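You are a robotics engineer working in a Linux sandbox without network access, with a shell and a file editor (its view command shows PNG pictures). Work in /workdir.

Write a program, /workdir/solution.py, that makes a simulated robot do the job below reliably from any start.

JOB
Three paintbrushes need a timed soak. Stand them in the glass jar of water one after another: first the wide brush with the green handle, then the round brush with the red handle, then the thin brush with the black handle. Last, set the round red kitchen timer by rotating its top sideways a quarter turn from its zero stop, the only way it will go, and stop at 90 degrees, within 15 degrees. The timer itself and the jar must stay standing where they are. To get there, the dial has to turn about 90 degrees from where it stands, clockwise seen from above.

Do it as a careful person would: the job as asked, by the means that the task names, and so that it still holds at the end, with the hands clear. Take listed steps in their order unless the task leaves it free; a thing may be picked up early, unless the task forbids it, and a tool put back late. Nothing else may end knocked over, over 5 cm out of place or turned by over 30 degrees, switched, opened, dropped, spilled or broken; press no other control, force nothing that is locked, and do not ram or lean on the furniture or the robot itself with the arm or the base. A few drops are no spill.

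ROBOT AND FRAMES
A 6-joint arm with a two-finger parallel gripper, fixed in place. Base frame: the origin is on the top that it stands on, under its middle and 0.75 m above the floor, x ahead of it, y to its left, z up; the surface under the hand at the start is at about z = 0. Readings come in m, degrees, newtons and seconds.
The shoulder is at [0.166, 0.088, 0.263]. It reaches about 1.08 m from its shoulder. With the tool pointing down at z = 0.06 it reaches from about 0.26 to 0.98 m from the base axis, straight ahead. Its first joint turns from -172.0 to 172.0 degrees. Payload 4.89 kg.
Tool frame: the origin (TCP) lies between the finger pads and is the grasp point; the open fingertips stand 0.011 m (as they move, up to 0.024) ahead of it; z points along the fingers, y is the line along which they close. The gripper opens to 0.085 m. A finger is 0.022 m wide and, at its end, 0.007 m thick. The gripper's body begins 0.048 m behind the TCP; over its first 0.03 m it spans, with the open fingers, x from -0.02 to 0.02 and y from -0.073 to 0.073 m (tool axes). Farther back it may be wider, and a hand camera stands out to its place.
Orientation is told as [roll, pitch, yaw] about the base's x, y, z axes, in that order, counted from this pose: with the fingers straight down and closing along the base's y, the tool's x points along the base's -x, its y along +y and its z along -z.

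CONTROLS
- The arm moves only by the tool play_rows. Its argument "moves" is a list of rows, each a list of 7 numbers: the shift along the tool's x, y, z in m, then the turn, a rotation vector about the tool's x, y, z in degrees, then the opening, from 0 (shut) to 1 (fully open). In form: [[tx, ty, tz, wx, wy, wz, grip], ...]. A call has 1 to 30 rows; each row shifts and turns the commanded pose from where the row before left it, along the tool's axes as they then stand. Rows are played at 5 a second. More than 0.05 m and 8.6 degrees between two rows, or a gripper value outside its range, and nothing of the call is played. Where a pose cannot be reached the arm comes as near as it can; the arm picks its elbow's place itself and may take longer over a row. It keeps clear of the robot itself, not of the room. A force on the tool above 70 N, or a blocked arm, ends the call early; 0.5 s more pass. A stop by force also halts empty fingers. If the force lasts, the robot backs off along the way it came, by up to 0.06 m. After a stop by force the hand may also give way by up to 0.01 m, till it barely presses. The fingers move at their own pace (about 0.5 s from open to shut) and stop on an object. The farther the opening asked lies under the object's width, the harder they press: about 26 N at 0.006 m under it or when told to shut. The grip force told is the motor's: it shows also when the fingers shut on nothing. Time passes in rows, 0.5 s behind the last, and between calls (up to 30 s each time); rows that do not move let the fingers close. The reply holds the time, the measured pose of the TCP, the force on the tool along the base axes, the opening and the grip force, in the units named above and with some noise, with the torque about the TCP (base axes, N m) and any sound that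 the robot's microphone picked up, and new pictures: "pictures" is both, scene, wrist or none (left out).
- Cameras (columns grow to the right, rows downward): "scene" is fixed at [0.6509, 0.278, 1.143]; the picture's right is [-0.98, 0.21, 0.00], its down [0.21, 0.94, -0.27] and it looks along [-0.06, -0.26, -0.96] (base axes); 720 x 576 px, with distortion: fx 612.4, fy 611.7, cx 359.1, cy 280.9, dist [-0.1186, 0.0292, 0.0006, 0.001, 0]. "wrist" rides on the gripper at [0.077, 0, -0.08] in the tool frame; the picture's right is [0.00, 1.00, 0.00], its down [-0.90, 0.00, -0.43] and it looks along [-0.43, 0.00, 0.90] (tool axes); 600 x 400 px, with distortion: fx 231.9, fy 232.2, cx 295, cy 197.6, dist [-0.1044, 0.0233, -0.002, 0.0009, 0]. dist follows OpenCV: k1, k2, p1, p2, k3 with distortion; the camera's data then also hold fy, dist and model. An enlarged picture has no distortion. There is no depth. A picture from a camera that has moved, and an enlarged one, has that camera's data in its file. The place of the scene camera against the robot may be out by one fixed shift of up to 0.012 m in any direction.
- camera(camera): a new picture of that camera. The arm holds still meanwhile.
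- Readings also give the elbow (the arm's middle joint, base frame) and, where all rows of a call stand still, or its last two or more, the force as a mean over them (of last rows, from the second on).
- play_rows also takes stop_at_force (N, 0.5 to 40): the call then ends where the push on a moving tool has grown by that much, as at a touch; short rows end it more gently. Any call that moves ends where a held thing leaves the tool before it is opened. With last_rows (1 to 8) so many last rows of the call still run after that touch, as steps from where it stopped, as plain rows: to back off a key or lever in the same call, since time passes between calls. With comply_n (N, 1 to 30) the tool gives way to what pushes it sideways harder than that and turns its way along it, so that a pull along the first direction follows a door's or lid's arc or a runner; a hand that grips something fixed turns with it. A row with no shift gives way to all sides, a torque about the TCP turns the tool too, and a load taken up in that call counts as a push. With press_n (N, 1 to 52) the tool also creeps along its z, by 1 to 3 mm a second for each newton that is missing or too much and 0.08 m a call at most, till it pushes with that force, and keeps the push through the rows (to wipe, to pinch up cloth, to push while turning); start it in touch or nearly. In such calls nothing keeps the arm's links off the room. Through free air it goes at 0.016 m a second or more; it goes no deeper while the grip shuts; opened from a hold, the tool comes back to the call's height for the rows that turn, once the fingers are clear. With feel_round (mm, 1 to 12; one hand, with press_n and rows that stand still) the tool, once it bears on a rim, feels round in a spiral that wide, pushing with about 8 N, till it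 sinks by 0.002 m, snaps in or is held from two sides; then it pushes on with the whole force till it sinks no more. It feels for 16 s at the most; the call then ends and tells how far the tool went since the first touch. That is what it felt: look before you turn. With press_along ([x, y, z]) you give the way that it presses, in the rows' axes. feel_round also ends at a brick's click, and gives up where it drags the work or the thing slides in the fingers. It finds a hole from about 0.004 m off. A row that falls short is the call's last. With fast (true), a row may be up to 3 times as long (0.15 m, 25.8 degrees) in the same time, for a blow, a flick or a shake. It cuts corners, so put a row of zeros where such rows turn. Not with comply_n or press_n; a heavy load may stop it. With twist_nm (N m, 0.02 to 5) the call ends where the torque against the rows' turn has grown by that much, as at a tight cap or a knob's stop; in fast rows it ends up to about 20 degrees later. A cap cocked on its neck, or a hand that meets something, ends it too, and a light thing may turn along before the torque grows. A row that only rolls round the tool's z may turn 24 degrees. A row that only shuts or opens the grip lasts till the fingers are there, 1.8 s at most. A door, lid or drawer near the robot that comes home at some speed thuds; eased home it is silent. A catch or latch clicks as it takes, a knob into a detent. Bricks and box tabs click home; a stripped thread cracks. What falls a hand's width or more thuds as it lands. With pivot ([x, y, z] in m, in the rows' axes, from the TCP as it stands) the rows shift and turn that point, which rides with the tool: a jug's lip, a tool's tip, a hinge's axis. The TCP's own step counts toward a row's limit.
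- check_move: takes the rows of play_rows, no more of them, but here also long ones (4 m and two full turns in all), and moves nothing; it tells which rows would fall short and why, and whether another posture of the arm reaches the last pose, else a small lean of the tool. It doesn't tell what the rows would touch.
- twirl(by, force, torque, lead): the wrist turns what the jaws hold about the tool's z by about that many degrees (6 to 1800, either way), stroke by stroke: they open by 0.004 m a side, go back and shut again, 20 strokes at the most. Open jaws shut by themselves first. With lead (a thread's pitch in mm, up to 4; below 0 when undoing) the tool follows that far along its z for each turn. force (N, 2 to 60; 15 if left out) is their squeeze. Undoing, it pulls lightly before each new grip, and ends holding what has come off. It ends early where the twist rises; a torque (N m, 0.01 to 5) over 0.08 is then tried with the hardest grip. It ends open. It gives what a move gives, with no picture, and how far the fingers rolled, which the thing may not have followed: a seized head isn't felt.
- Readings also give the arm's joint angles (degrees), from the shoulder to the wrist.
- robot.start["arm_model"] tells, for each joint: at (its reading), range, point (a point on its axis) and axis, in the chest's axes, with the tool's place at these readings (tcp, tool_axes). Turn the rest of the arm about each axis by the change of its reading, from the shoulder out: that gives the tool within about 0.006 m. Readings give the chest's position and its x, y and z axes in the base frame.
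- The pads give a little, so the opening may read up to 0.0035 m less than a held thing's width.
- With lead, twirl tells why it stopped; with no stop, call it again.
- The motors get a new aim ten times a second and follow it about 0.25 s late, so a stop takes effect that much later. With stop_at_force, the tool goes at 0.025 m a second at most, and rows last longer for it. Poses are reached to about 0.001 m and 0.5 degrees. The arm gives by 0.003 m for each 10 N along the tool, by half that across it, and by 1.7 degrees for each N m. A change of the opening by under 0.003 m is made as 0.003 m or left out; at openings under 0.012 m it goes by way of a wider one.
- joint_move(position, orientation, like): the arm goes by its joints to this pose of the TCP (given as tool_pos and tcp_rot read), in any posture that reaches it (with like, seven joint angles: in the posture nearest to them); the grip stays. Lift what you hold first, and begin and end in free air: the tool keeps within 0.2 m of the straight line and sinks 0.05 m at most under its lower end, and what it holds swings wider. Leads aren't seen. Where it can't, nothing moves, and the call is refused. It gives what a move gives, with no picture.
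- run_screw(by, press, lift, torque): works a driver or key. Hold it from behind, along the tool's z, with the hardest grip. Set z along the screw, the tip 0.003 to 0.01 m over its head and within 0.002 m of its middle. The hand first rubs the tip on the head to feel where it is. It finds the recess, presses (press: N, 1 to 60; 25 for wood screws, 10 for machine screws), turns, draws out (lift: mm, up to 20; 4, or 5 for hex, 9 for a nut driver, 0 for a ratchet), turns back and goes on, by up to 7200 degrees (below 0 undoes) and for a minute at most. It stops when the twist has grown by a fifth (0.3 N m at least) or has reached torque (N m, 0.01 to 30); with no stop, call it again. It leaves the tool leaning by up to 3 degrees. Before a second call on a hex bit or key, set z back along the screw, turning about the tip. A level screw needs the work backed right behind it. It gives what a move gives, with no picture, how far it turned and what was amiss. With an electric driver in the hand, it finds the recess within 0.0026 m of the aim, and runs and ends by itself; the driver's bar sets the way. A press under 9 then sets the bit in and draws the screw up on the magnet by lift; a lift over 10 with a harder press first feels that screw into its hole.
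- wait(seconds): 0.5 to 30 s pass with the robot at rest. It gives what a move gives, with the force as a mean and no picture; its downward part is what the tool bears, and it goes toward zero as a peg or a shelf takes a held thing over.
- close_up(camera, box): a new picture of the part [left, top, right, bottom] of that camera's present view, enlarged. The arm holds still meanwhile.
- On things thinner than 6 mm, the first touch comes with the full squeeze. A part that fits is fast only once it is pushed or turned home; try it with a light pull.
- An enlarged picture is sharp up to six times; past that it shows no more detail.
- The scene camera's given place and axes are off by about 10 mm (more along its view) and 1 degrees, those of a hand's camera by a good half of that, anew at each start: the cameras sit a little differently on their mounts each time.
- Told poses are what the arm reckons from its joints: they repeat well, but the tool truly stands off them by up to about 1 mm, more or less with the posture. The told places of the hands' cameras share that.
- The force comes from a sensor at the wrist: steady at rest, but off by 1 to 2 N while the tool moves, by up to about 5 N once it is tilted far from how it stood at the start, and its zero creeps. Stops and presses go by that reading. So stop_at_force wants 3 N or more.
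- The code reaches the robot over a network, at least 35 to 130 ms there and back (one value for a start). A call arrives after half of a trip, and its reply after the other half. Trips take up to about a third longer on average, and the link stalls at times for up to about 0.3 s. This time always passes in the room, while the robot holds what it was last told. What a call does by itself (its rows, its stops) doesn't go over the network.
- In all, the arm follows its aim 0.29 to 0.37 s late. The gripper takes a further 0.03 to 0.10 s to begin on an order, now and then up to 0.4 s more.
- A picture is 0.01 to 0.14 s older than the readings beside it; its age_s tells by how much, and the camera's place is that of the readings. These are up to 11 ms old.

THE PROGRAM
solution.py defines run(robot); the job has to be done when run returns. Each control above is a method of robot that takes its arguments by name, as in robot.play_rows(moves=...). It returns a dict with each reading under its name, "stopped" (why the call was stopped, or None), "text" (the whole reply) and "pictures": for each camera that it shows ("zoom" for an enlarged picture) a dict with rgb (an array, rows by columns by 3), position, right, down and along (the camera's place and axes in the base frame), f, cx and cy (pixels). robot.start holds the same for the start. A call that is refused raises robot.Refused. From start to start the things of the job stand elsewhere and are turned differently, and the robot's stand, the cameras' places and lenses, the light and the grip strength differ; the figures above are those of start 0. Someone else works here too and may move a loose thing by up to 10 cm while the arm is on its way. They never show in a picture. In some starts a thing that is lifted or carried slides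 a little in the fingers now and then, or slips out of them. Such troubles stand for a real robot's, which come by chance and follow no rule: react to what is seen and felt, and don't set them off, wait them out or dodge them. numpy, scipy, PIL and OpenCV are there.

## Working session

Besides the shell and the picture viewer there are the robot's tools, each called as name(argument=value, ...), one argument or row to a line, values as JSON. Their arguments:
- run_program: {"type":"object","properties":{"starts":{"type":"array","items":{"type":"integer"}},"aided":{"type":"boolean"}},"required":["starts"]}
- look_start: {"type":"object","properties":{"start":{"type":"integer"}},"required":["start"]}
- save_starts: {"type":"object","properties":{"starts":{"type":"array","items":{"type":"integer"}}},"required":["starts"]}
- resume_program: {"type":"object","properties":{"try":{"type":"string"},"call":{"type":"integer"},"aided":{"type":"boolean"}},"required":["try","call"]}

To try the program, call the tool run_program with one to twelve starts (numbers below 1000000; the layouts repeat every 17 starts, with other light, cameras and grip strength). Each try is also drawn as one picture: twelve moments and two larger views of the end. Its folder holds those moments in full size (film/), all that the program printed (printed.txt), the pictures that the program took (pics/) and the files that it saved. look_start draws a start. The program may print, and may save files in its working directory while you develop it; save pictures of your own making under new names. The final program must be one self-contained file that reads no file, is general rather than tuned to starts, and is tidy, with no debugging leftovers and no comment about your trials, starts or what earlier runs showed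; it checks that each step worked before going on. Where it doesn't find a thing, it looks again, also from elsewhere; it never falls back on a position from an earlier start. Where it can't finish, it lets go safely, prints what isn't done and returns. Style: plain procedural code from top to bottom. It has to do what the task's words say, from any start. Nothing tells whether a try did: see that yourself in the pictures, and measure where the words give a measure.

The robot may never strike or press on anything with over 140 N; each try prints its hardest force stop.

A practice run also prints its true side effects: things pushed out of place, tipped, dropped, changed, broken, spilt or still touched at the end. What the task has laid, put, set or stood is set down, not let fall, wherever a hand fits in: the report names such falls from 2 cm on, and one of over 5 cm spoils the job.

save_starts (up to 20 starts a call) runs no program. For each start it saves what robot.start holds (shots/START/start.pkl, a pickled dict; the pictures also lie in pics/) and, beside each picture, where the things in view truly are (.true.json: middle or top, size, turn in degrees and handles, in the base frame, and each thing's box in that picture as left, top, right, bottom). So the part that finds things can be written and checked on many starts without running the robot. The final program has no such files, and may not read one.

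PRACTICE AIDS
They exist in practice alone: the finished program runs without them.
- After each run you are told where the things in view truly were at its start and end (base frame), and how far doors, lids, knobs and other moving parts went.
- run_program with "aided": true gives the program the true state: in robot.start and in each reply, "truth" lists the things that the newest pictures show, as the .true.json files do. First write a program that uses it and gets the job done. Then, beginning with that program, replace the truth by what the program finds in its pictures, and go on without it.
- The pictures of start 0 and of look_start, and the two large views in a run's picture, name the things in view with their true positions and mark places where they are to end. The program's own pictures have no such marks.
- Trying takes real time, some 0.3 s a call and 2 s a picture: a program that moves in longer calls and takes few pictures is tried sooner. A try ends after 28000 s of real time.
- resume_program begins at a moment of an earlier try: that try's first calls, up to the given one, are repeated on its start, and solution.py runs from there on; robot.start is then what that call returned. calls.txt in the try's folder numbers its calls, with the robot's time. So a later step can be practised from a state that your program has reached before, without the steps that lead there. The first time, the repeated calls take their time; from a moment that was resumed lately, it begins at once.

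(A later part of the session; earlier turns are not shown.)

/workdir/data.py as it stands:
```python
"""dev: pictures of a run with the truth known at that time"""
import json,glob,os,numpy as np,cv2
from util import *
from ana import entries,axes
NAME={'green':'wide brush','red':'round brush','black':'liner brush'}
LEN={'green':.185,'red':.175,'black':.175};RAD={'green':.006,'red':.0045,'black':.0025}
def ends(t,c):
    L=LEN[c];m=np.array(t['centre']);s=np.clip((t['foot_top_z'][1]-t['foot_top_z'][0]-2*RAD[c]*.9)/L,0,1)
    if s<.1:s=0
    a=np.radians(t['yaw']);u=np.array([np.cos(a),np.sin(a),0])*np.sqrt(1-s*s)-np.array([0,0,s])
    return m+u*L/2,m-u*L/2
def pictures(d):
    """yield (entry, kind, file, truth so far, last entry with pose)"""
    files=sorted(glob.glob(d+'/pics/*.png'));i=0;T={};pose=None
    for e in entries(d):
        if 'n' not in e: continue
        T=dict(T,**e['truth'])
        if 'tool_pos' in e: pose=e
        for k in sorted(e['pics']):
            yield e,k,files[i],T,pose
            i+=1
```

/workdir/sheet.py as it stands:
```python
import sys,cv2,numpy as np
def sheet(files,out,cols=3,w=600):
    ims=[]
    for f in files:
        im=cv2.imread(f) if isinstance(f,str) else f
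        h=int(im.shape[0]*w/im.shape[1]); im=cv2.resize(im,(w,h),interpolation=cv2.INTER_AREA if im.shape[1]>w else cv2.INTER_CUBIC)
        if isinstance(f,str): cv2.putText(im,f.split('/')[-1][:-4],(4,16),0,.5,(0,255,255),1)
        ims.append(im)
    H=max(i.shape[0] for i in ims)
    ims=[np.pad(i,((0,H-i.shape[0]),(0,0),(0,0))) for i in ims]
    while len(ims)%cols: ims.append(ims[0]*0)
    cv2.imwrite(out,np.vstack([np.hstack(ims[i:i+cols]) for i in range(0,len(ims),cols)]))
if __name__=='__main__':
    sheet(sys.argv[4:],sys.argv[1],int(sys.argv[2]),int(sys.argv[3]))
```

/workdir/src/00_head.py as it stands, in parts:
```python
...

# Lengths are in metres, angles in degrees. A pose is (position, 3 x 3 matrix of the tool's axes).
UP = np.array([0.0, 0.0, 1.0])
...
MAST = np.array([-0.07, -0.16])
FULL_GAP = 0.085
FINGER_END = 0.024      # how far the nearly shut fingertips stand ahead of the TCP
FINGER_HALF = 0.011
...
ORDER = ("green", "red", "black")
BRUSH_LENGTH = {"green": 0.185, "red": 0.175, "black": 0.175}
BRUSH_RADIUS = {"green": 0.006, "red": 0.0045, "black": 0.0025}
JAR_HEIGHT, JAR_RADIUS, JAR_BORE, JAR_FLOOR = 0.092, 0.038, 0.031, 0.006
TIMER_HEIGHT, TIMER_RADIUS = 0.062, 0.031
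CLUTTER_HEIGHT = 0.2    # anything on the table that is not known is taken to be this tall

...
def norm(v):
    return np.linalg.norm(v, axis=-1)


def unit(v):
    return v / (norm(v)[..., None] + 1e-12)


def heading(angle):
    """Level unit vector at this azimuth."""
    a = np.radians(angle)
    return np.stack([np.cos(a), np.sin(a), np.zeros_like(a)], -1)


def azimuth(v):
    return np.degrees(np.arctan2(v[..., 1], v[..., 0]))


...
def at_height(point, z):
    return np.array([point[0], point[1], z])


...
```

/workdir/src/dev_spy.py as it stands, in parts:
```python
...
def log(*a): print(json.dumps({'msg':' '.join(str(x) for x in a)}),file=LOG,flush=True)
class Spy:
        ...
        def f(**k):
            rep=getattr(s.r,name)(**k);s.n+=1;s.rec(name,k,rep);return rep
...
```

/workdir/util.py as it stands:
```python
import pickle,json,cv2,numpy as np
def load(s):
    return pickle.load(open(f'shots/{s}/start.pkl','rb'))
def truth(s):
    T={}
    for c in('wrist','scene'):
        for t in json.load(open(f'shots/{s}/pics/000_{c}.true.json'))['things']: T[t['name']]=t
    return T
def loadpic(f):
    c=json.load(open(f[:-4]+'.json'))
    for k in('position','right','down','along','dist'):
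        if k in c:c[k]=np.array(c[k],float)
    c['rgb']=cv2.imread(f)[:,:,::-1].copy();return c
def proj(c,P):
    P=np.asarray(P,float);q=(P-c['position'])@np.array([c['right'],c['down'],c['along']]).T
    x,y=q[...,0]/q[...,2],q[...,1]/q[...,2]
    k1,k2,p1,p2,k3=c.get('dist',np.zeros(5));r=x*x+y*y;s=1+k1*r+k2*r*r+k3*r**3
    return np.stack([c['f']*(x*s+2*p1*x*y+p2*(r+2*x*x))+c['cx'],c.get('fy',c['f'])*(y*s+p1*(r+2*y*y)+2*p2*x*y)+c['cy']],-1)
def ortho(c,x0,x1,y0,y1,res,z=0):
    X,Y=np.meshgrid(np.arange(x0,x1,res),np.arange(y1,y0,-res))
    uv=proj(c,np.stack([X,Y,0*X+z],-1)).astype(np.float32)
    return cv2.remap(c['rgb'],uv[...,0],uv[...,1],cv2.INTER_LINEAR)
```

View /workdir/tmp/a.png

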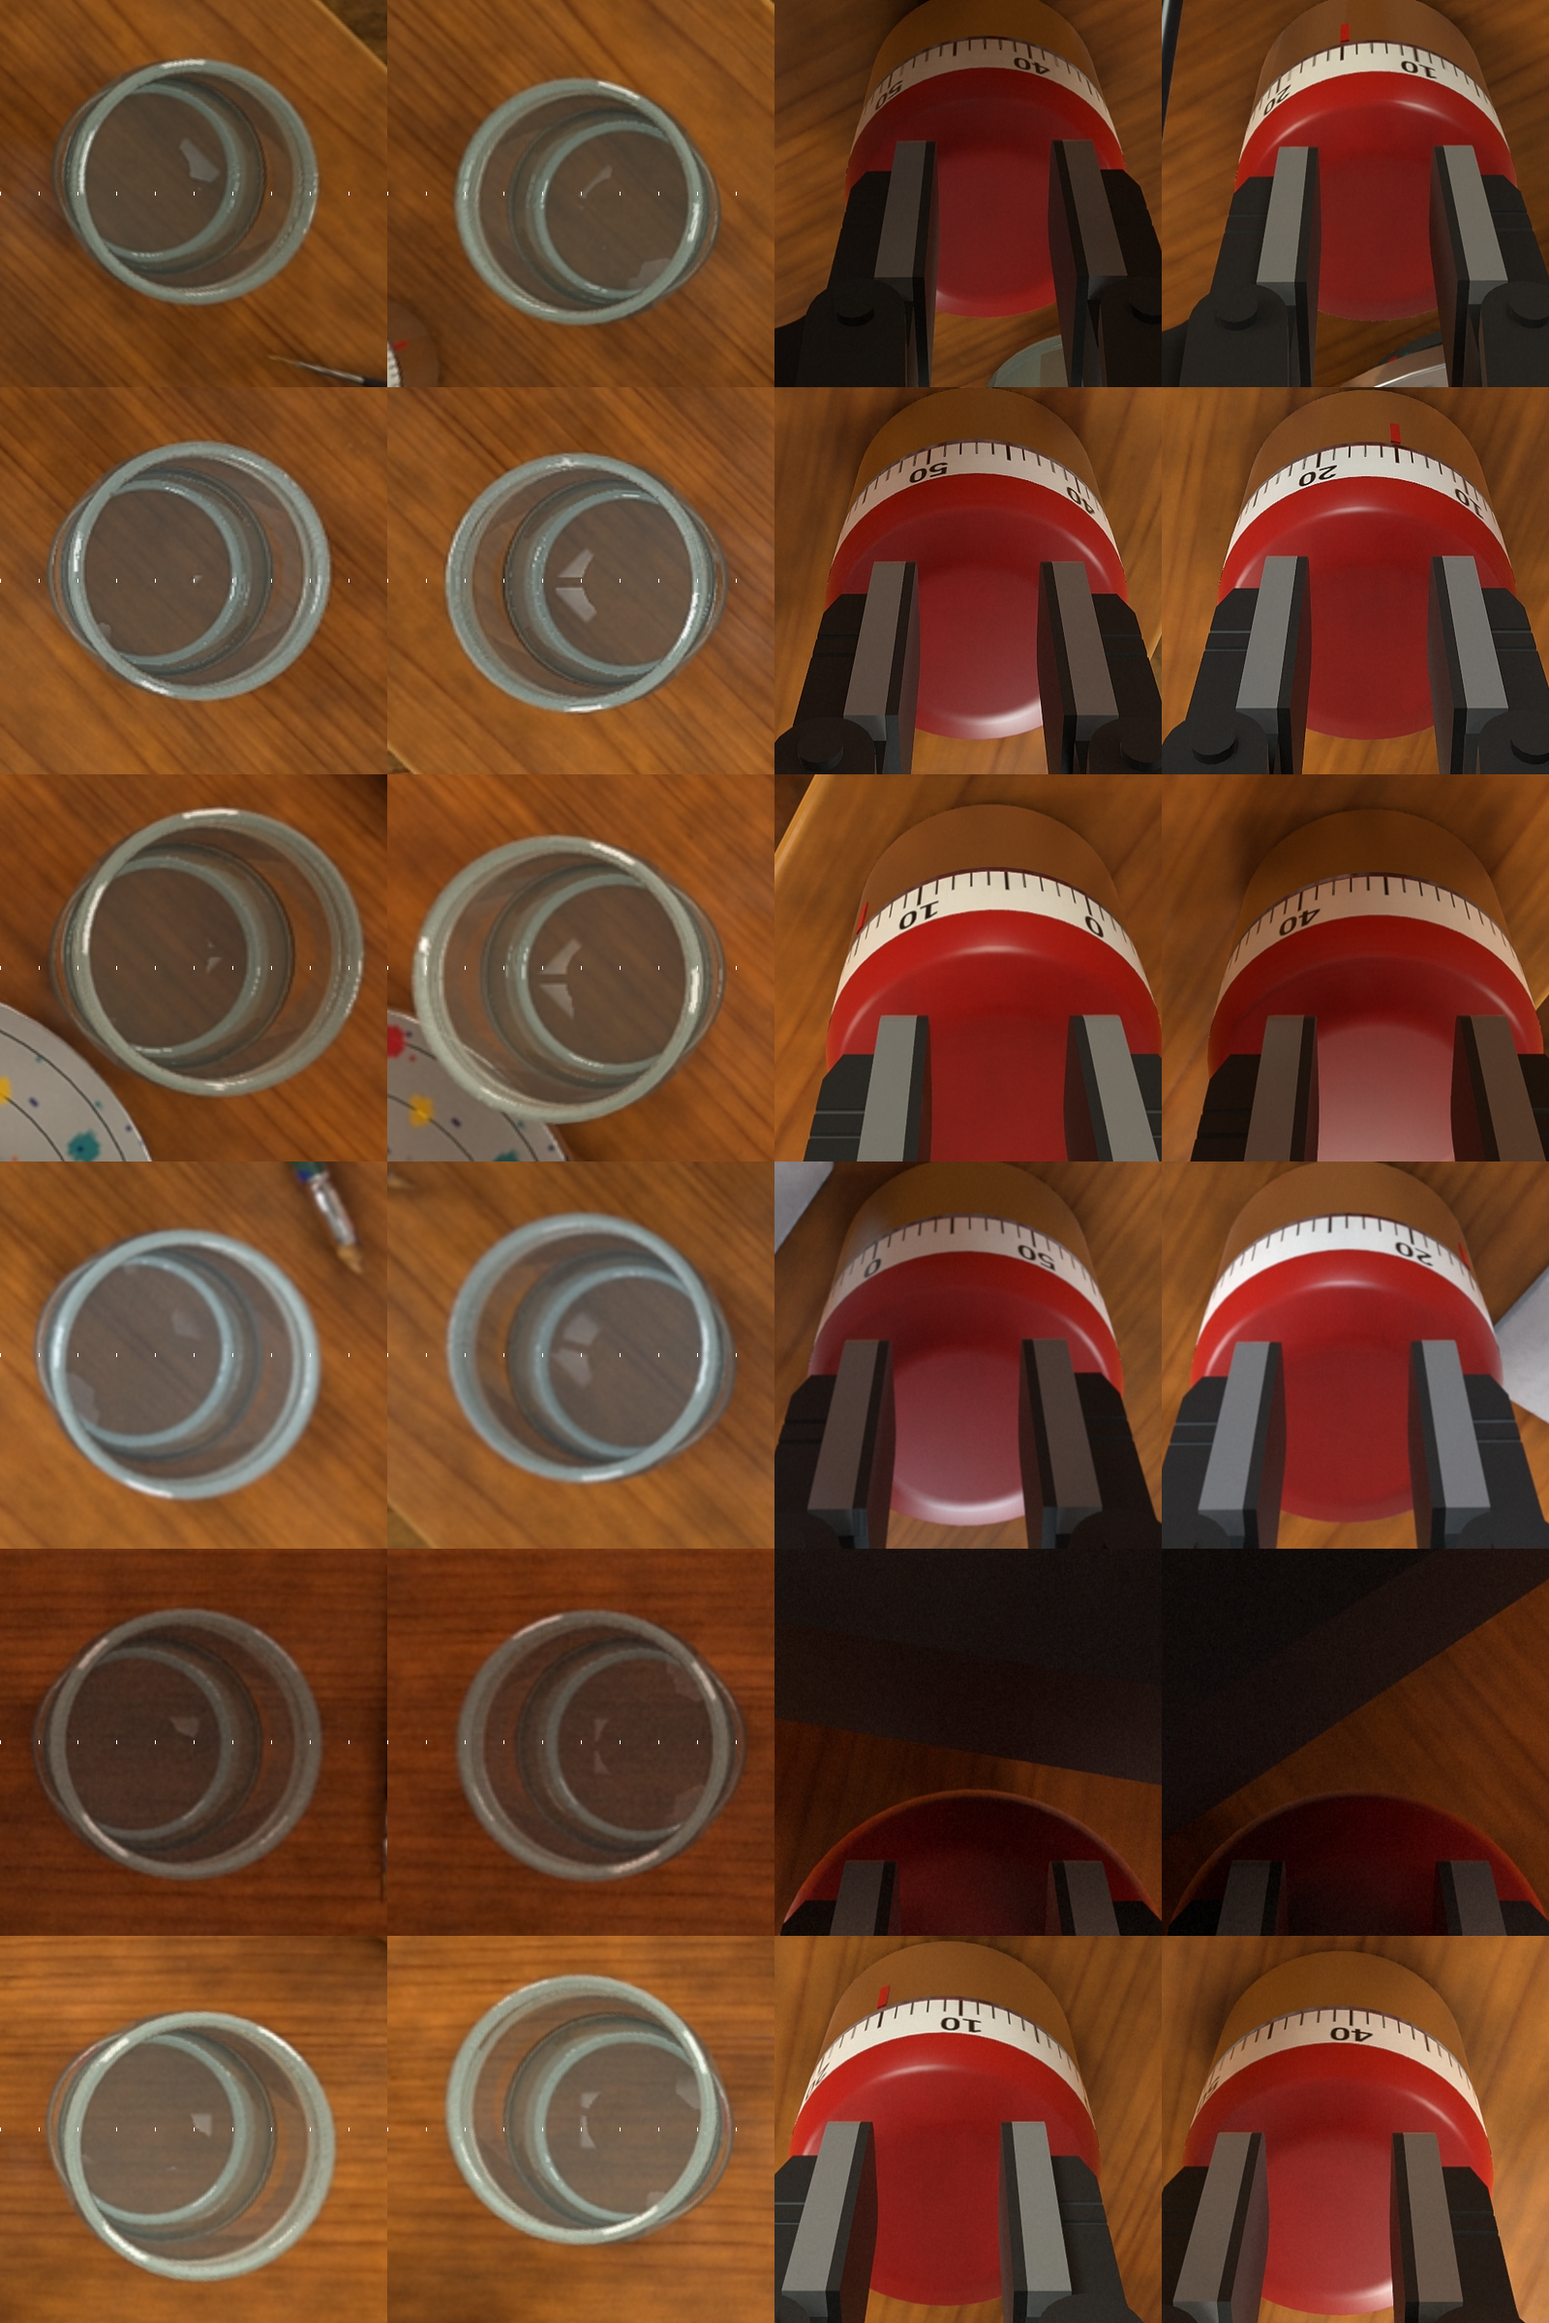

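```bash
cd /workdir && python3 - <<'EOF'
from util import *
S=set()
for s in range(74):
    T=truth(s)
    S|={(n,tuple(T[n]['size'])) for n in('rinse jar','wide brush','round brush','liner brush','kitchen timer') if n in T and 'size' in T[n]}
print(S)
st=load(3);print({k:(v if k!='rgb' else v.shape) for k,v in st['pictures']['wrist'].items()});print(st.keys())
EOF
cat > src/30_see.py <<'EOF'
# ---------------------------------------------------------------- pictures

def project(picture, points):
    """Column and row at which points show in a picture."""
    seen = (points - picture["position"]) @ np.transpose([picture[axis] for axis in CAMERA_AXES])
    x, y = np.moveaxis(seen[..., :2] / np.maximum(seen[..., 2:], 0.01), -1, 0)
    k1, k2, p1, p2, k3 = picture.get("dist", np.zeros(5))
    r = np.minimum(x * x + y * y, 3)
    bulge = 1 + r * (k1 + r * (k2 + r * k3))
    return np.stack([picture["cx"] + picture["f"] * (x * bulge + 2 * p1 * x * y + p2 * (r + 2 * x * x)),
                     picture["cy"] + picture.get("fy", picture["f"]) * (y * bulge + p1 * (r + 2 * y * y) + 2 * p2 * x * y)], -1)


def with_layers(picture):
    """Add colour layers to a picture. They are logarithmic, so that their steps don't depend on the light."""
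    r, g, b = np.moveaxis(np.log(cv2.GaussianBlur(picture["rgb"].astype(np.float32), (0, 0), 0.6) + 8), -1, 0)
    warmth = r - b
    tint = r - g + 0.65 * (b - g)       # about 0 for wood and for greys, above 0 for red and below for green
    brown = (warmth > 0.8) & (np.abs(tint) < 0.35)
    tint -= np.median(tint[brown]) if brown.mean() > 0.1 else 0
    layers = {"r": r, "g": g, "b": b, "warmth": warmth, "tint": tint, "green": -tint / 0.4, "red": tint / 0.75,
              "black": -r - 3 * np.maximum(np.abs(tint) - 0.15, 0)}
    return dict(picture, layers=layers)


def sample(picture, layer, points):
    """A layer's values at points in the room; NaN where they are out of the picture."""
    pixels = np.moveaxis(project(picture, points), -1, 0)[::-1]
    return ndimage.map_coordinates(picture["layers"][layer], pixels, order=1, cval=np.nan)


def level_grid(middle, half, step):
    ticks = np.arange(-round(half / step), round(half / step) + 1) * step
    return middle + np.stack(np.meshgrid(ticks, ticks, [0.0]), -1)[:, :, 0]


def firm(contrast):
    """Cap a contrast, so that no single spot can carry a match."""
    return np.tanh(1.5 * np.nan_to_num(contrast))


def peaks(score, count, apart):
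    """Indices of the highest local maxima of a map."""
    rows, columns = np.nonzero((score == ndimage.maximum_filter(score, apart)) & (score > 0))
    best = np.argsort(-score[rows, columns])[:count]
    return rows[best], columns[best]


def best_fit(match, guesses, spread):
    """Improve guessed parameters by a random search that narrows down; gives the best ones and their match."""
    random = np.random.default_rng(0)
    for narrowing in 0.7 ** np.arange(11):
        kept = guesses[np.argsort(-match(guesses))[:8]]
        tried = np.repeat(kept, 25, 0)
        guesses = np.concatenate([kept, tried + narrowing * np.array(spread) * random.standard_normal(tried.shape)])
    scores = match(guesses)
    return guesses[scores.argmax()], scores.max()


# ---------------------------------------------------------------- what the things look like

def brush_match(picture, colour, tips, ends):
    """How well a picture shows the brush at each of these places, up to 1: a handle that ends, and a bright ferrule."""
    length = BRUSH_LENGTH[colour]
    way = unit(ends - tips)[:, None]

    def contrast(layer, stations):
        axis = tips[:, None] + stations[:, None] * way
        across = unit(np.cross(way, axis - picture["position"]))
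        radius = BRUSH_RADIUS[colour] * np.interp(stations, (0.013, FERRULE_END, 0.075, length), (0.6, 0.77, 1, 0.55))
        offsets = np.outer(radius, (-0.65, 0, 0.65, -1.15, 1.15)) + (0, 0, 0, -0.0013, 0.0013)
        values = sample(picture, layer, axis[:, :, None] + offsets[..., None] * across[:, :, None])
        return firm(values[..., :3].mean(-1) - values[..., 3:].max(-1))

    handle = contrast(colour, np.linspace(FERRULE_END + 0.001, length - 0.003, 24))
    beyond = np.abs(contrast(colour, length + np.array([0.0, 0.003, 0.007, 0.013]))).mean(-1)
    ferrule = contrast("b", FERRULE_END - np.array([0.001, 0.003, 0.007, 0.012, 0.018, 0.024])).mean(-1)
    handle = 0.8 * handle.mean(-1) + 0.2 * handle[:, [0, 1, -2, -1]].mean(-1)
    return handle * (0.7 + 0.4 * ferrule) - 0.25 * beyond


def dark_bars(picture, middle, half, count):
    """Middles and azimuths of the most handle-like dark streaks on the table around a point."""
    step = 0.002
    grid = level_grid(at_height(middle, 0.004), half + 0.1, step)
    shade = np.stack([sample(picture, layer, grid) for layer in "rg"], -1)
    shade = cv2.GaussianBlur(np.nan_to_num(shade, nan=0), (0, 0), 0.6)
    size = len(grid)
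    best, best_angle = np.zeros((size, size), np.float32), np.zeros((size, size))
    for angle in np.arange(0, 180, 3.0):
        to_level = cv2.getRotationMatrix2D((size // 2, size // 2), angle, 1)
        turned = cv2.blur(cv2.warpAffine(shade, to_level, (size, size)), (3, 1))
        left, right = np.roll(turned, 5, 0), np.roll(turned, -5, 0)
        ridge = np.minimum(left, right) - turned - 0.3 * np.abs(left - right)
        ridge = cv2.blur(np.clip(np.maximum(ridge[..., 0], ridge[..., 1]) / 0.3, -0.5, 1), (21, 1))
        parts = np.array([np.roll(ridge, k, 1) for k in (-22, 0, 22)])
        bar = (parts.mean(0) + parts.min(0)) / 2 - 0.5 * np.maximum(np.maximum(np.roll(ridge, 58, 1), np.roll(ridge, -58, 1)), 0)
        bar = cv2.warpAffine(bar, to_level, (size, size), flags=cv2.INTER_LINEAR | cv2.WARP_INVERSE_MAP)
        best_angle[bar > best] = angle
        best = np.maximum(best, bar)
    found = peaks(best * (norm((grid - middle)[..., :2]) < half) * (norm(grid) < REACH), count, 15)
    return grid[found], best_angle[found]


def lying_brush(picture, colour, middles, angles):
    """Fit a lying brush to the likeliest of these streaks; gives its ends (tip first) and the match."""
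    length = BRUSH_LENGTH[colour]

    def ends(guess):
        middle = np.insert(guess[..., :2], 2, BRUSH_RADIUS[colour] * 0.8, -1)
        way = heading(guess[..., 2])
        return middle + way * (length + FERRULE_END) / 2, middle - way * (length - FERRULE_END) / 2

    guesses = [[*(middle + along * heading(angle) + aside * heading(angle + 90))[:2], angle + swing]
               for middle, angle in zip(middles, angles) for along in np.arange(-0.018, 0.02, 0.006)
               for aside in np.arange(-0.0045, 0.005, 0.0015) for swing in (-2, 0, 2, 178, 180, 182)]
    guess, score = best_fit(lambda g: brush_match(picture, colour, *ends(g)), np.array(guesses), (0.002, 0.002, 1))
    return ends(guess), score


def ring(middles, radii):
    """Points on level circles round each middle: indexed by middle, direction and radius."""
    return middles[:, None, None] + heading(np.arange(0, 360, 7.5))[:, None] * np.array(radii)[:, None]


def jar_match(picture, middles):
    """How well a picture shows the jar's pale rim round each of these middles."""
    blue = sample(picture, "b", ring(middles, (JAR_BORE - 0.0012, JAR_BORE + 0.0009, JAR_RIM - 0.0009, JAR_RIM + 0.0012)))
    return (firm(1.5 * (blue[..., 1] - blue[..., 0])) + firm(blue[..., 2] - blue[..., 3])).mean(-1) / 2


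def timer_match(picture, middles):
    """How well a picture shows the outline of the timer's red top round each of these middles."""
    red = sample(picture, "red", ring(middles, TIMER_RADIUS + np.array([-0.009, -0.0025, 0.0015, 0.006])))
    return (firm(red[..., 1] - red[..., 2]) + firm(red[..., 0] - red[..., 3])).mean(-1) / 2


def round_spots(picture, name, middle, half, count):
    """The places around a point that look most like the jar's rim or the timer's top."""
    step = 0.002
    grid = level_grid(at_height(middle, SEEN_AT[name]), half + 0.05, step)
    radius = norm(level_grid(np.zeros(3), 0.05, step))
    if name == "jar":
        like = np.clip(1.1 - sample(picture, "warmth", grid), 0, 0.8) / 0.8
        bands = [(JAR_BORE - 0.001, JAR_RIM + 0.001, 1), (0, JAR_BORE - 0.008, -0.55), (JAR_RIM + 0.005, 0.05, -0.55)]
    else:
        like = np.clip(2 * sample(picture, "red", grid) - 0.6, 0, 1)
        bands = [(0, TIMER_RADIUS - 0.003, 1), (TIMER_RADIUS + 0.004, 0.05, -1)]
    masks = [((radius >= low) & (radius < high), weight) for low, high, weight in bands]
    score = cv2.filter2D(np.nan_to_num(like), -1, sum(weight * mask / mask.sum() for mask, weight in masks))
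    return grid[peaks(score * (norm((grid - middle)[..., :2]) < half) * (norm(grid) < REACH), count, 15)]


def round_thing(picture, name, spots, depth=0.0):
    """Fit the jar's rim or the timer's top near these spots, free in height by about `depth`; gives middle and match."""
    match = jar_match if name == "jar" else timer_match
    guesses = (spots[:, None] + level_grid(np.zeros(3), 0.014, 0.002).reshape(-1, 3)).reshape(-1, 3)
    sight = guesses - picture["position"]
    guesses = np.concatenate([guesses + k * depth * sight / sight[:, 2:] for k in ((-2, -1, 0, 1, 2) if depth else (0,))])
    return best_fit(lambda middles: match(picture, middles), guesses, (0.0015, 0.0015, depth / 2))
EOF
python3 - <<'EOF'
s=open('/workdir/src/00_head.py').read()
s=s.replace('''JAR_HEIGHT, JAR_RADIUS, JAR_BORE, JAR_FLOOR = 0.092, 0.038, 0.031, 0.006
TIMER_HEIGHT, TIMER_RADIUS = 0.062, 0.031
''','''FERRULE_END = 0.041     # from the tip of the bristles to where the handle begins
JAR_HEIGHT, JAR_RADIUS, JAR_RIM, JAR_BORE, JAR_FLOOR = 0.092, 0.038, 0.0345, 0.0305, 0.006
TIMER_HEIGHT, TIMER_RADIUS = 0.062, 0.031
SEEN_AT = {"jar": 0.091, "timer": 0.052}    # height of the outline by which each is found
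''').replace('''FULL_GAP = 0.085
''','''REACH = 1.15
CAMERA_AXES = ("right", "down", "along")
FULL_GAP = 0.085
''')
open('/workdir/src/00_head.py','w').write(s)
EOF
cat > lib.py <<'EOF'
import glob
exec(''.join(open(f).read() for f in sorted(glob.glob('/workdir/src/[0-9]*.py'))))
EOF
cat > tmp/t_cand.py <<'EOF'
import sys,time;sys.path.insert(0,'.')
from lib import *
import data,util
def one(s):
    st=util.load(s);T=util.truth(s);pic=with_layers(st['pictures']['scene']);t0=time.time()
    mid=pic['position']-pic['along']*pic['position'][2]/pic['along'][2]
    M,A=dark_bars(pic,mid,.85,30);r={}
    for c in ORDER:
        tip,end=data.ends(T[data.NAME[c]],c);h=(tip+unit(end-tip)*.041+end)/2
        ok=(norm(M-h)<.05)&(np.abs((A-azimuth(tip-end)+90)%180-90)<8);r[c]=int(ok.argmax()) if ok.any() else 99
    for n,k in(('jar','rinse jar'),('timer','dial')):
        if k not in T: r[n]=-1;continue
        S=round_spots(pic,n,mid,.85,30);ok=norm((S-T[k]['centre'])[:,:2])<.04;r[n]=int(ok.argmax()) if ok.any() else 99
    return s,list(r.values()),round(time.time()-t0,1)
if __name__=='__main__':
    from multiprocessing import Pool
    cv2.setNumThreads(1)
    R=Pool(2).map(one,range(74));A=np.array([r[1] for r in R]);print('time',R[0][2])
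    print(np.percentile(A,[50,75,90,100],axis=0).T);print([r[:2] for r in R if max(r[1][:3])>5 or max(r[1][3:])>1 or min(r[1])<0])
EOF
python3 tmp/t_cand.py
```

```text
{('round brush', (0.175, 0.009, 0.009)), ('kitchen timer', (0.062, 0.062, 0.034)), ('rinse jar', (0.076, 0.076, 0.092)), ('wide brush', (0.185, 0.012, 0.012)), ('liner brush', (0.175, 0.005, 0.005))}
{'position': array([ 0.0411, -0.4614,  0.4165]), 'right': array([-4.0e-04,  1.0e+00,  1.4e-03]), 'down': array([ 9.026e-01, -2.000e-04,  4.304e-01]), 'along': array([ 0.4304,  0.0015, -0.9026]), 'f': 231.9, 'cx': 295.0, 'cy': 197.6, 'fy': 232.2, 'dist': array([-0.1044,  0.0233, -0.002 ,  0.0009,  0.    ]), 'model': 'radial', 'age_s': 0.026, 'rgb': (400, 600, 3)}
dict_keys(['stopped', 'text', 'clock', 'tool_pos', 'tcp_rot', 'contact_force', 'moment', 'finger_gap', 'finger_force', 'joint angles', 'elbow', 'chest position', 'chest axes', 'pictures', 'arm_model'])
time 3.7
[[ 0.    2.    7.4  25.  ]
 [ 7.5  12.75 24.4  99.  ]
 [ 3.    7.75 14.7  28.  ]
 [ 0.    0.    1.   28.  ]
 [ 0.    0.    0.    1.  ]]
[(1, [0, 4, 10, 0, 0]), (2, [9, 99, 8, 0, 0]), (3, [1, 12, 3, 6, 0]), (5, [0, 12, 5, 0, 0]), (8, [18, 26, 19, 0, 0]), (9, [0, 21, 15, 0, 0]), (10, [2, 7, 4, 0, 0]), (11, [9, 21, 17, 0, 0]), (12, [0, 6, 3, 0, 0]), (13, [6, 10, 8, 0, 0]), (14, [0, 6, 2, 1, 0]), (15, [1, 14, 4, 0, 0]), (19, [0, 12, 3, 0, 0]), (20, [9, 19, 14, 0, 0]), (22, [0, 10, 4, 0, 0]), (24, [2, 10, 1, 2, 0]), (25, [0, 22, 2, 0, 0]), (26, [0, 2, 6, 1, 0]), (27, [8, 12, 11, 0, 0]), (28, [3, 16, 7, 0, 0]), (29, [3, 9, 2, 0, 0]), (30, [2, 8, 1, 0, 0]), (33, [0, 8, 7, 0, 0]), (35, [1, 7, 3, 0, 0]), (36, [0, 11, 5, 0, 0]), (37, [0, 12, 3, 14, 0]), (39, [0, 12, 1, 1, 0]), (41, [5, 99, 9, 5, 0]), (42, [15, 25, 16, 0, 0]), (44, [18, 26, 19, 0, 0]), (45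, [0, 14, 11, 0, 0]), (49, [0, 17, 3, 0, 0]), (50, [0, 6, 12, 0, 0]), (51, [25, 26, 28, 0, 0]), (52, [2, 13, 7, 0, 1]), (53, [1, 7, 3, 0, 0]), (54, [6, 20, 9, 0, 0]), (55, [0, 5, 6, 0, 0]), (56, [6, 11, 16, 0, 0]), (59, [0, 10, 7, 0, 0]), (61, [0, 99, 12, 3, 0]), (62, [0, 29, 8, 0, 0]), (63, [5, 9, 4, 0, 0]), (66, [0, 7, 1, 0, 0]), (67, [0, 23, 16, 28, 0]), (70, [0, 6, 5, 0, 0]), (71, [0, 10, 1, 1, 0]), (73, [0, 8, 1, 1, 0])]
```

```bash
cd /workdir && cat > tmp/v_cand.py <<'EOF'
import sys,time;sys.path.insert(0,'.')
from lib import *
import data,util
from sheet import sheet
ims=[]
for s in map(int,sys.argv[1:]):
    st=util.load(s);T=util.truth(s);pic=with_layers(st['pictures']['scene']);im=pic['rgb'][:,:,::-1].copy()
    mid=pic['position']-pic['along']*pic['position'][2]/pic['along'][2]
    M,A=dark_bars(pic,mid,.85,14)
    for i,(m,a) in enumerate(zip(M,A)):
        u=project(pic,np.array([m-.065*heading(a),m+.065*heading(a)])).astype(int)
        for v in u: cv2.circle(im,tuple(map(int,v)),3,(0,255,255),1)
        cv2.putText(im,str(i),tuple(map(int,u.mean(0))),0,.5,(0,255,255),1)
    for i,m in enumerate(round_spots(pic,'jar',mid,.85,4)): cv2.putText(im,'J%d'%i,tuple(map(int,project(pic,m))),0,.5,(255,255,0),2)
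    ims.append(im)
sheet(ims,'tmp/a.png',3,660)
EOF
python3 tmp/v_cand.py 2 41 51 67 61 37
```

```text
(no output)
```

View /workdir/tmp/a.png

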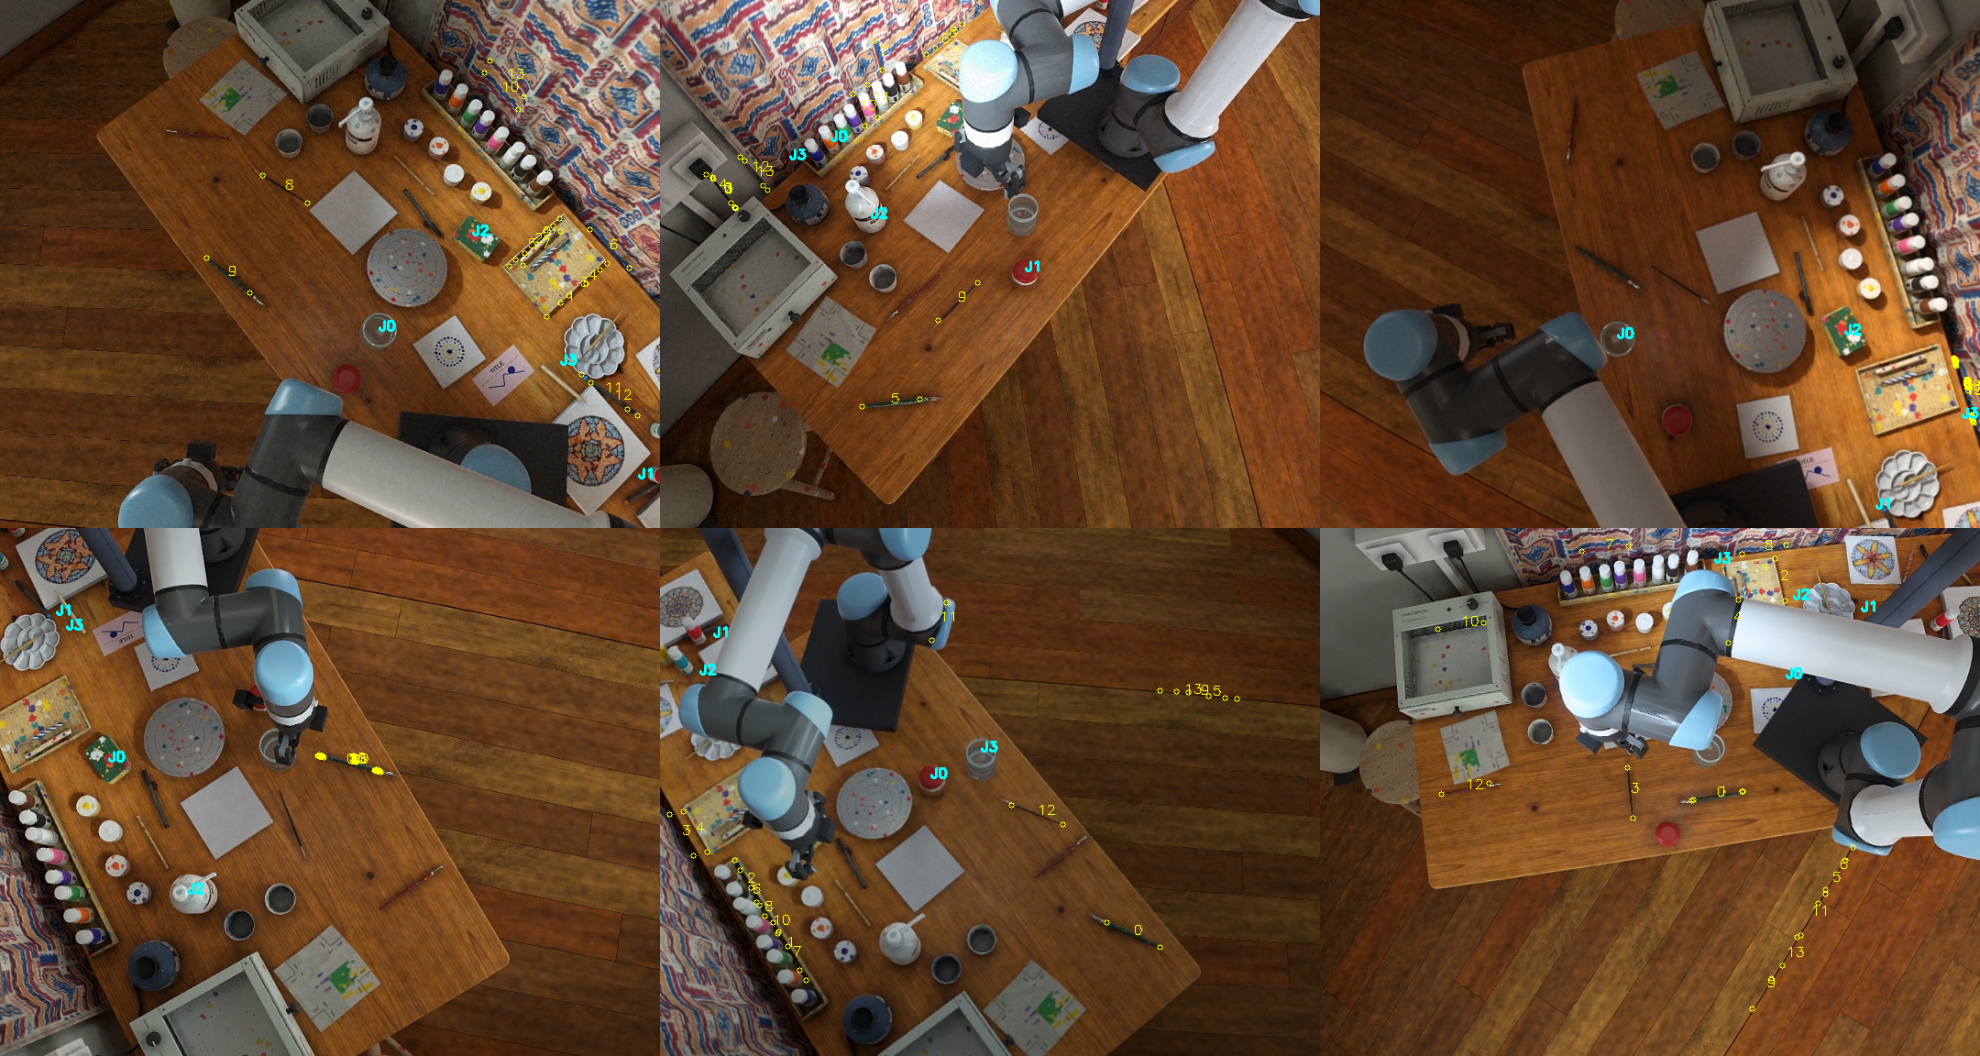

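```bash
cd /workdir && python3 - <<'EOF'
s=open('src/30_see.py').read()
a=s.index('def dark_bars');b=s.index('def lying_brush')
s=s[:a]+'''def streaks(picture, colour, middle, half, count):
    """Middles and azimuths of the streaks on the table around a point that look most like a brush's handle."""
    grid = level_grid(at_height(middle, 0.004), half + 0.1, 0.002)
    weights = {"green": (-1.5, 0, -3), "red": (0, -1.5, 3), "black": (-1.5, -1, 0)}[colour]
    like = sum(weight * sample(picture, layer, grid) for weight, layer in zip(weights, ("r", "g", "tint")))
    like = cv2.GaussianBlur(np.nan_to_num(like), (0, 0), 0.6)
    size = len(grid)
    best, best_angle = np.zeros((size, size)), np.zeros((size, size))
    for angle in np.arange(0, 180, 3.0):
        to_level = cv2.getRotationMatrix2D((size // 2, size // 2), angle, 1)
        turned = cv2.blur(cv2.warpAffine(like, to_level, (size, size)), (3, 1))
        sides = [np.roll(turned, k, 0) for k in (-9, -5, 5, 9)]
        high, low = np.max(sides, 0), np.min(sides, 0)
        ridge = cv2.blur(np.tanh(turned - high) - 0.3 * np.tanh(high - low), (21, 1))
        parts = [np.roll(ridge, k, 1) for k in (-22, 0, 22)]
        beyond = np.maximum(np.roll(ridge, 58, 1), np.roll(ridge, -58, 1)).clip(0)
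        bar = cv2.warpAffine(sum(parts) / 6 + np.min(parts, 0) / 2 - 0.6 * beyond, to_level, (size, size),
                             flags=cv2.INTER_LINEAR | cv2.WARP_INVERSE_MAP)
        best_angle[bar > best] = angle
        best = np.maximum(best, bar)
    found = peaks(best * (norm((grid - middle)[..., :2]) < half) * (norm(grid) < REACH), count, 31)
    return grid[found], best_angle[found]


'''+s[b:]
s=s.replace('''        like = np.clip(1.1 - sample(picture, "warmth", grid), 0, 0.8) / 0.8
''','''        like = np.clip(1.1 - sample(picture, "warmth", grid), 0, 0.8) / 0.8
''')
s=s.replace('''    return grid[peaks(score *''','''    if name == "jar":
        coloured = np.nan_to_num(np.abs(sample(picture, "tint", grid)) > 0.25).astype(np.float32)
        score -= 0.7 * cv2.blur(coloured, (31, 31))
    return grid[peaks(score *''')
open('src/30_see.py','w').write(s)
s=open('tmp/t_cand.py').read()
s=s.replace("M,A=dark_bars(pic,mid,.85,30);r={}","r={}").replace("        tip,end=data","        M,A=streaks(pic,c,mid,.85,30)\n        tip,end=data").replace("max(r[1][:3])>5","max(r[1][:3])>1")
open('tmp/t_cand.py','w').write(s)
EOF
python3 tmp/t_cand.py
```

```text
time 9.1
[[ 0.   0.   0.   1. ]
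 [ 0.   0.   0.   1. ]
 [ 1.   2.   4.7 12. ]
 [ 0.   0.   0.7 99. ]
 [ 0.   0.   0.   1. ]]
[(1, [0, 0, 6, 0, 0]), (2, [0, 0, 3, 0, 0]), (3, [0, 0, 1, 3, 0]), (5, [0, 1, 5, 0, 0]), (9, [0, 0, 10, 0, 0]), (10, [0, 0, 2, 0, 0]), (13, [0, 0, 2, 0, 0]), (16, [0, 0, 3, 0, 0]), (19, [0, 0, 3, 0, 0]), (20, [1, 0, 6, 0, 0]), (24, [0, 0, 2, 1, 0]), (27, [0, 0, 2, 0, 0]), (28, [0, 0, 2, 0, 0]), (36, [0, 0, 4, 0, 0]), (37, [0, 0, 0, 99, 0]), (41, [0, 1, 4, 3, 0]), (44, [0, 0, 2, 0, 0]), (50, [0, 0, 10, 0, 0]), (51, [0, 0, 3, 0, 0]), (52, [0, 0, 5, 0, 1]), (54, [0, 0, 4, 0, 0]), (55, [0, 0, 2, 0, 0]), (56, [0, 0, 12, 0, 0]), (61, [0, 0, 6, 1, 0]), (67, [0, 0, 3, 22, 0]), (69, [0, 0, 4, 0, 0])]
```

```bash
cd /workdir && cat > tmp/t_cand2.py <<'EOF'
import sys,time;sys.path.insert(0,'.')
from lib import *
import data,util
def one(s):
    st=util.load(s);T=util.truth(s);pic=with_layers(st['pictures']['scene']);t0=time.time()
    mid=pic['position']-pic['along']*pic['position'][2]/pic['along'][2]
    r=[]
    for c in ORDER:
        M,A=streaks(pic,c,mid,.85,15 if c=='black' else 5);tip,end=data.ends(T[data.NAME[c]],c)
        F=[lying_brush(pic,c,[m],[a]) for m,a in zip(M,A)];sc=np.array([f[1] for f in F])
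        ok=np.array([norm(np.subtract(f[0],(tip,end))).max()<.05 for f in F])
        r+=[round(sc[ok].max(),2) if ok.any() else -1,round(sc[~ok].max(),2) if (~ok).any() else -1]
    for n,k in(('jar','rinse jar'),('timer','dial')):
        S=round_spots(pic,n,mid,.85,10);F=[round_thing(pic,n,m[None]) for m in S];sc=np.array([f[1] for f in F])
        ok=np.array([norm((f[0]-T[k]['centre'])[:2])<.04 for f in F])
        r+=[round(sc[ok].max(),2) if ok.any() else -1,round(sc[~ok].max(),2) if (~ok).any() else -1]
    return s,[float(x) for x in r],round(time.time()-t0,1)
if __name__=='__main__':
    from multiprocessing import Pool
    cv2.setNumThreads(1)
    R=Pool(2).map(one,range(74));A=np.array([r[1] for r in R]);print('time',R[0][2])
    print(np.percentile(A,[0,5,25,50,75,95,100],axis=0).T.round(2))
    for k,n in enumerate(ORDER+('jar','timer')): print(n,[(r[0],r[1][2*k:2*k+2]) for r in R if r[1][2*k]<r[1][2*k+1]+.03])
EOF
python3 tmp/t_cand2.py
```

```text
time 13.5
[[ 0.32  0.38  0.5   0.56  0.62  0.73  0.78]
 [ 0.    0.01  0.04  0.11  0.15  0.21  0.24]
 [ 0.26  0.33  0.4   0.46  0.51  0.6   0.63]
 [ 0.04  0.05  0.09  0.15  0.21  0.23  0.27]
 [-1.    0.14  0.23  0.29  0.34  0.39  0.46]
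 [ 0.11  0.14  0.16  0.2   0.23  0.3   0.31]
 [-1.    0.24  0.35  0.42  0.47  0.56  0.58]
 [ 0.11  0.12  0.13  0.15  0.18  0.21  0.24]
 [ 0.27  0.8   0.85  0.88  0.9   0.92  0.94]
 [ 0.18  0.24  0.33  0.36  0.37  0.41  0.42]]
green []
red []
black [(3, [0.23000000417232513, 0.27000001072883606]), (5, [0.15000000596046448, 0.14000000059604645]), (8, [0.23000000417232513, 0.23999999463558197]), (9, [-1.0, 0.20999999344348907]), (20, [0.20000000298023224, 0.3100000023841858]), (41, [0.2800000011920929, 0.28999999165534973]), (42, [0.20000000298023224, 0.25]), (44, [0.30000001192092896, 0.28999999165534973]), (50, [-1.0, 0.20000000298023224]), (51, [0.25999999046325684, 0.23000000417232513]), (55, [0.18000000715255737, 0.20000000298023224]), (56, [0.12999999523162842, 0.23000000417232513]), (61, [0.17000000178813934, 0.23000000417232513]), (64, [-1.0, 0.23999999463558197]), (69, [0.2800000011920929, 0.28999999165534973]), (71, [0.23000000417232513, 0.25])]
jar [(37, [-1.0, 0.15000000596046448]), (67, [-1.0, 0.1899999976158142]), (71, [-1.0, 0.20999999344348907])]
timer [(52, [0.27000001072883606, 0.25])]
```

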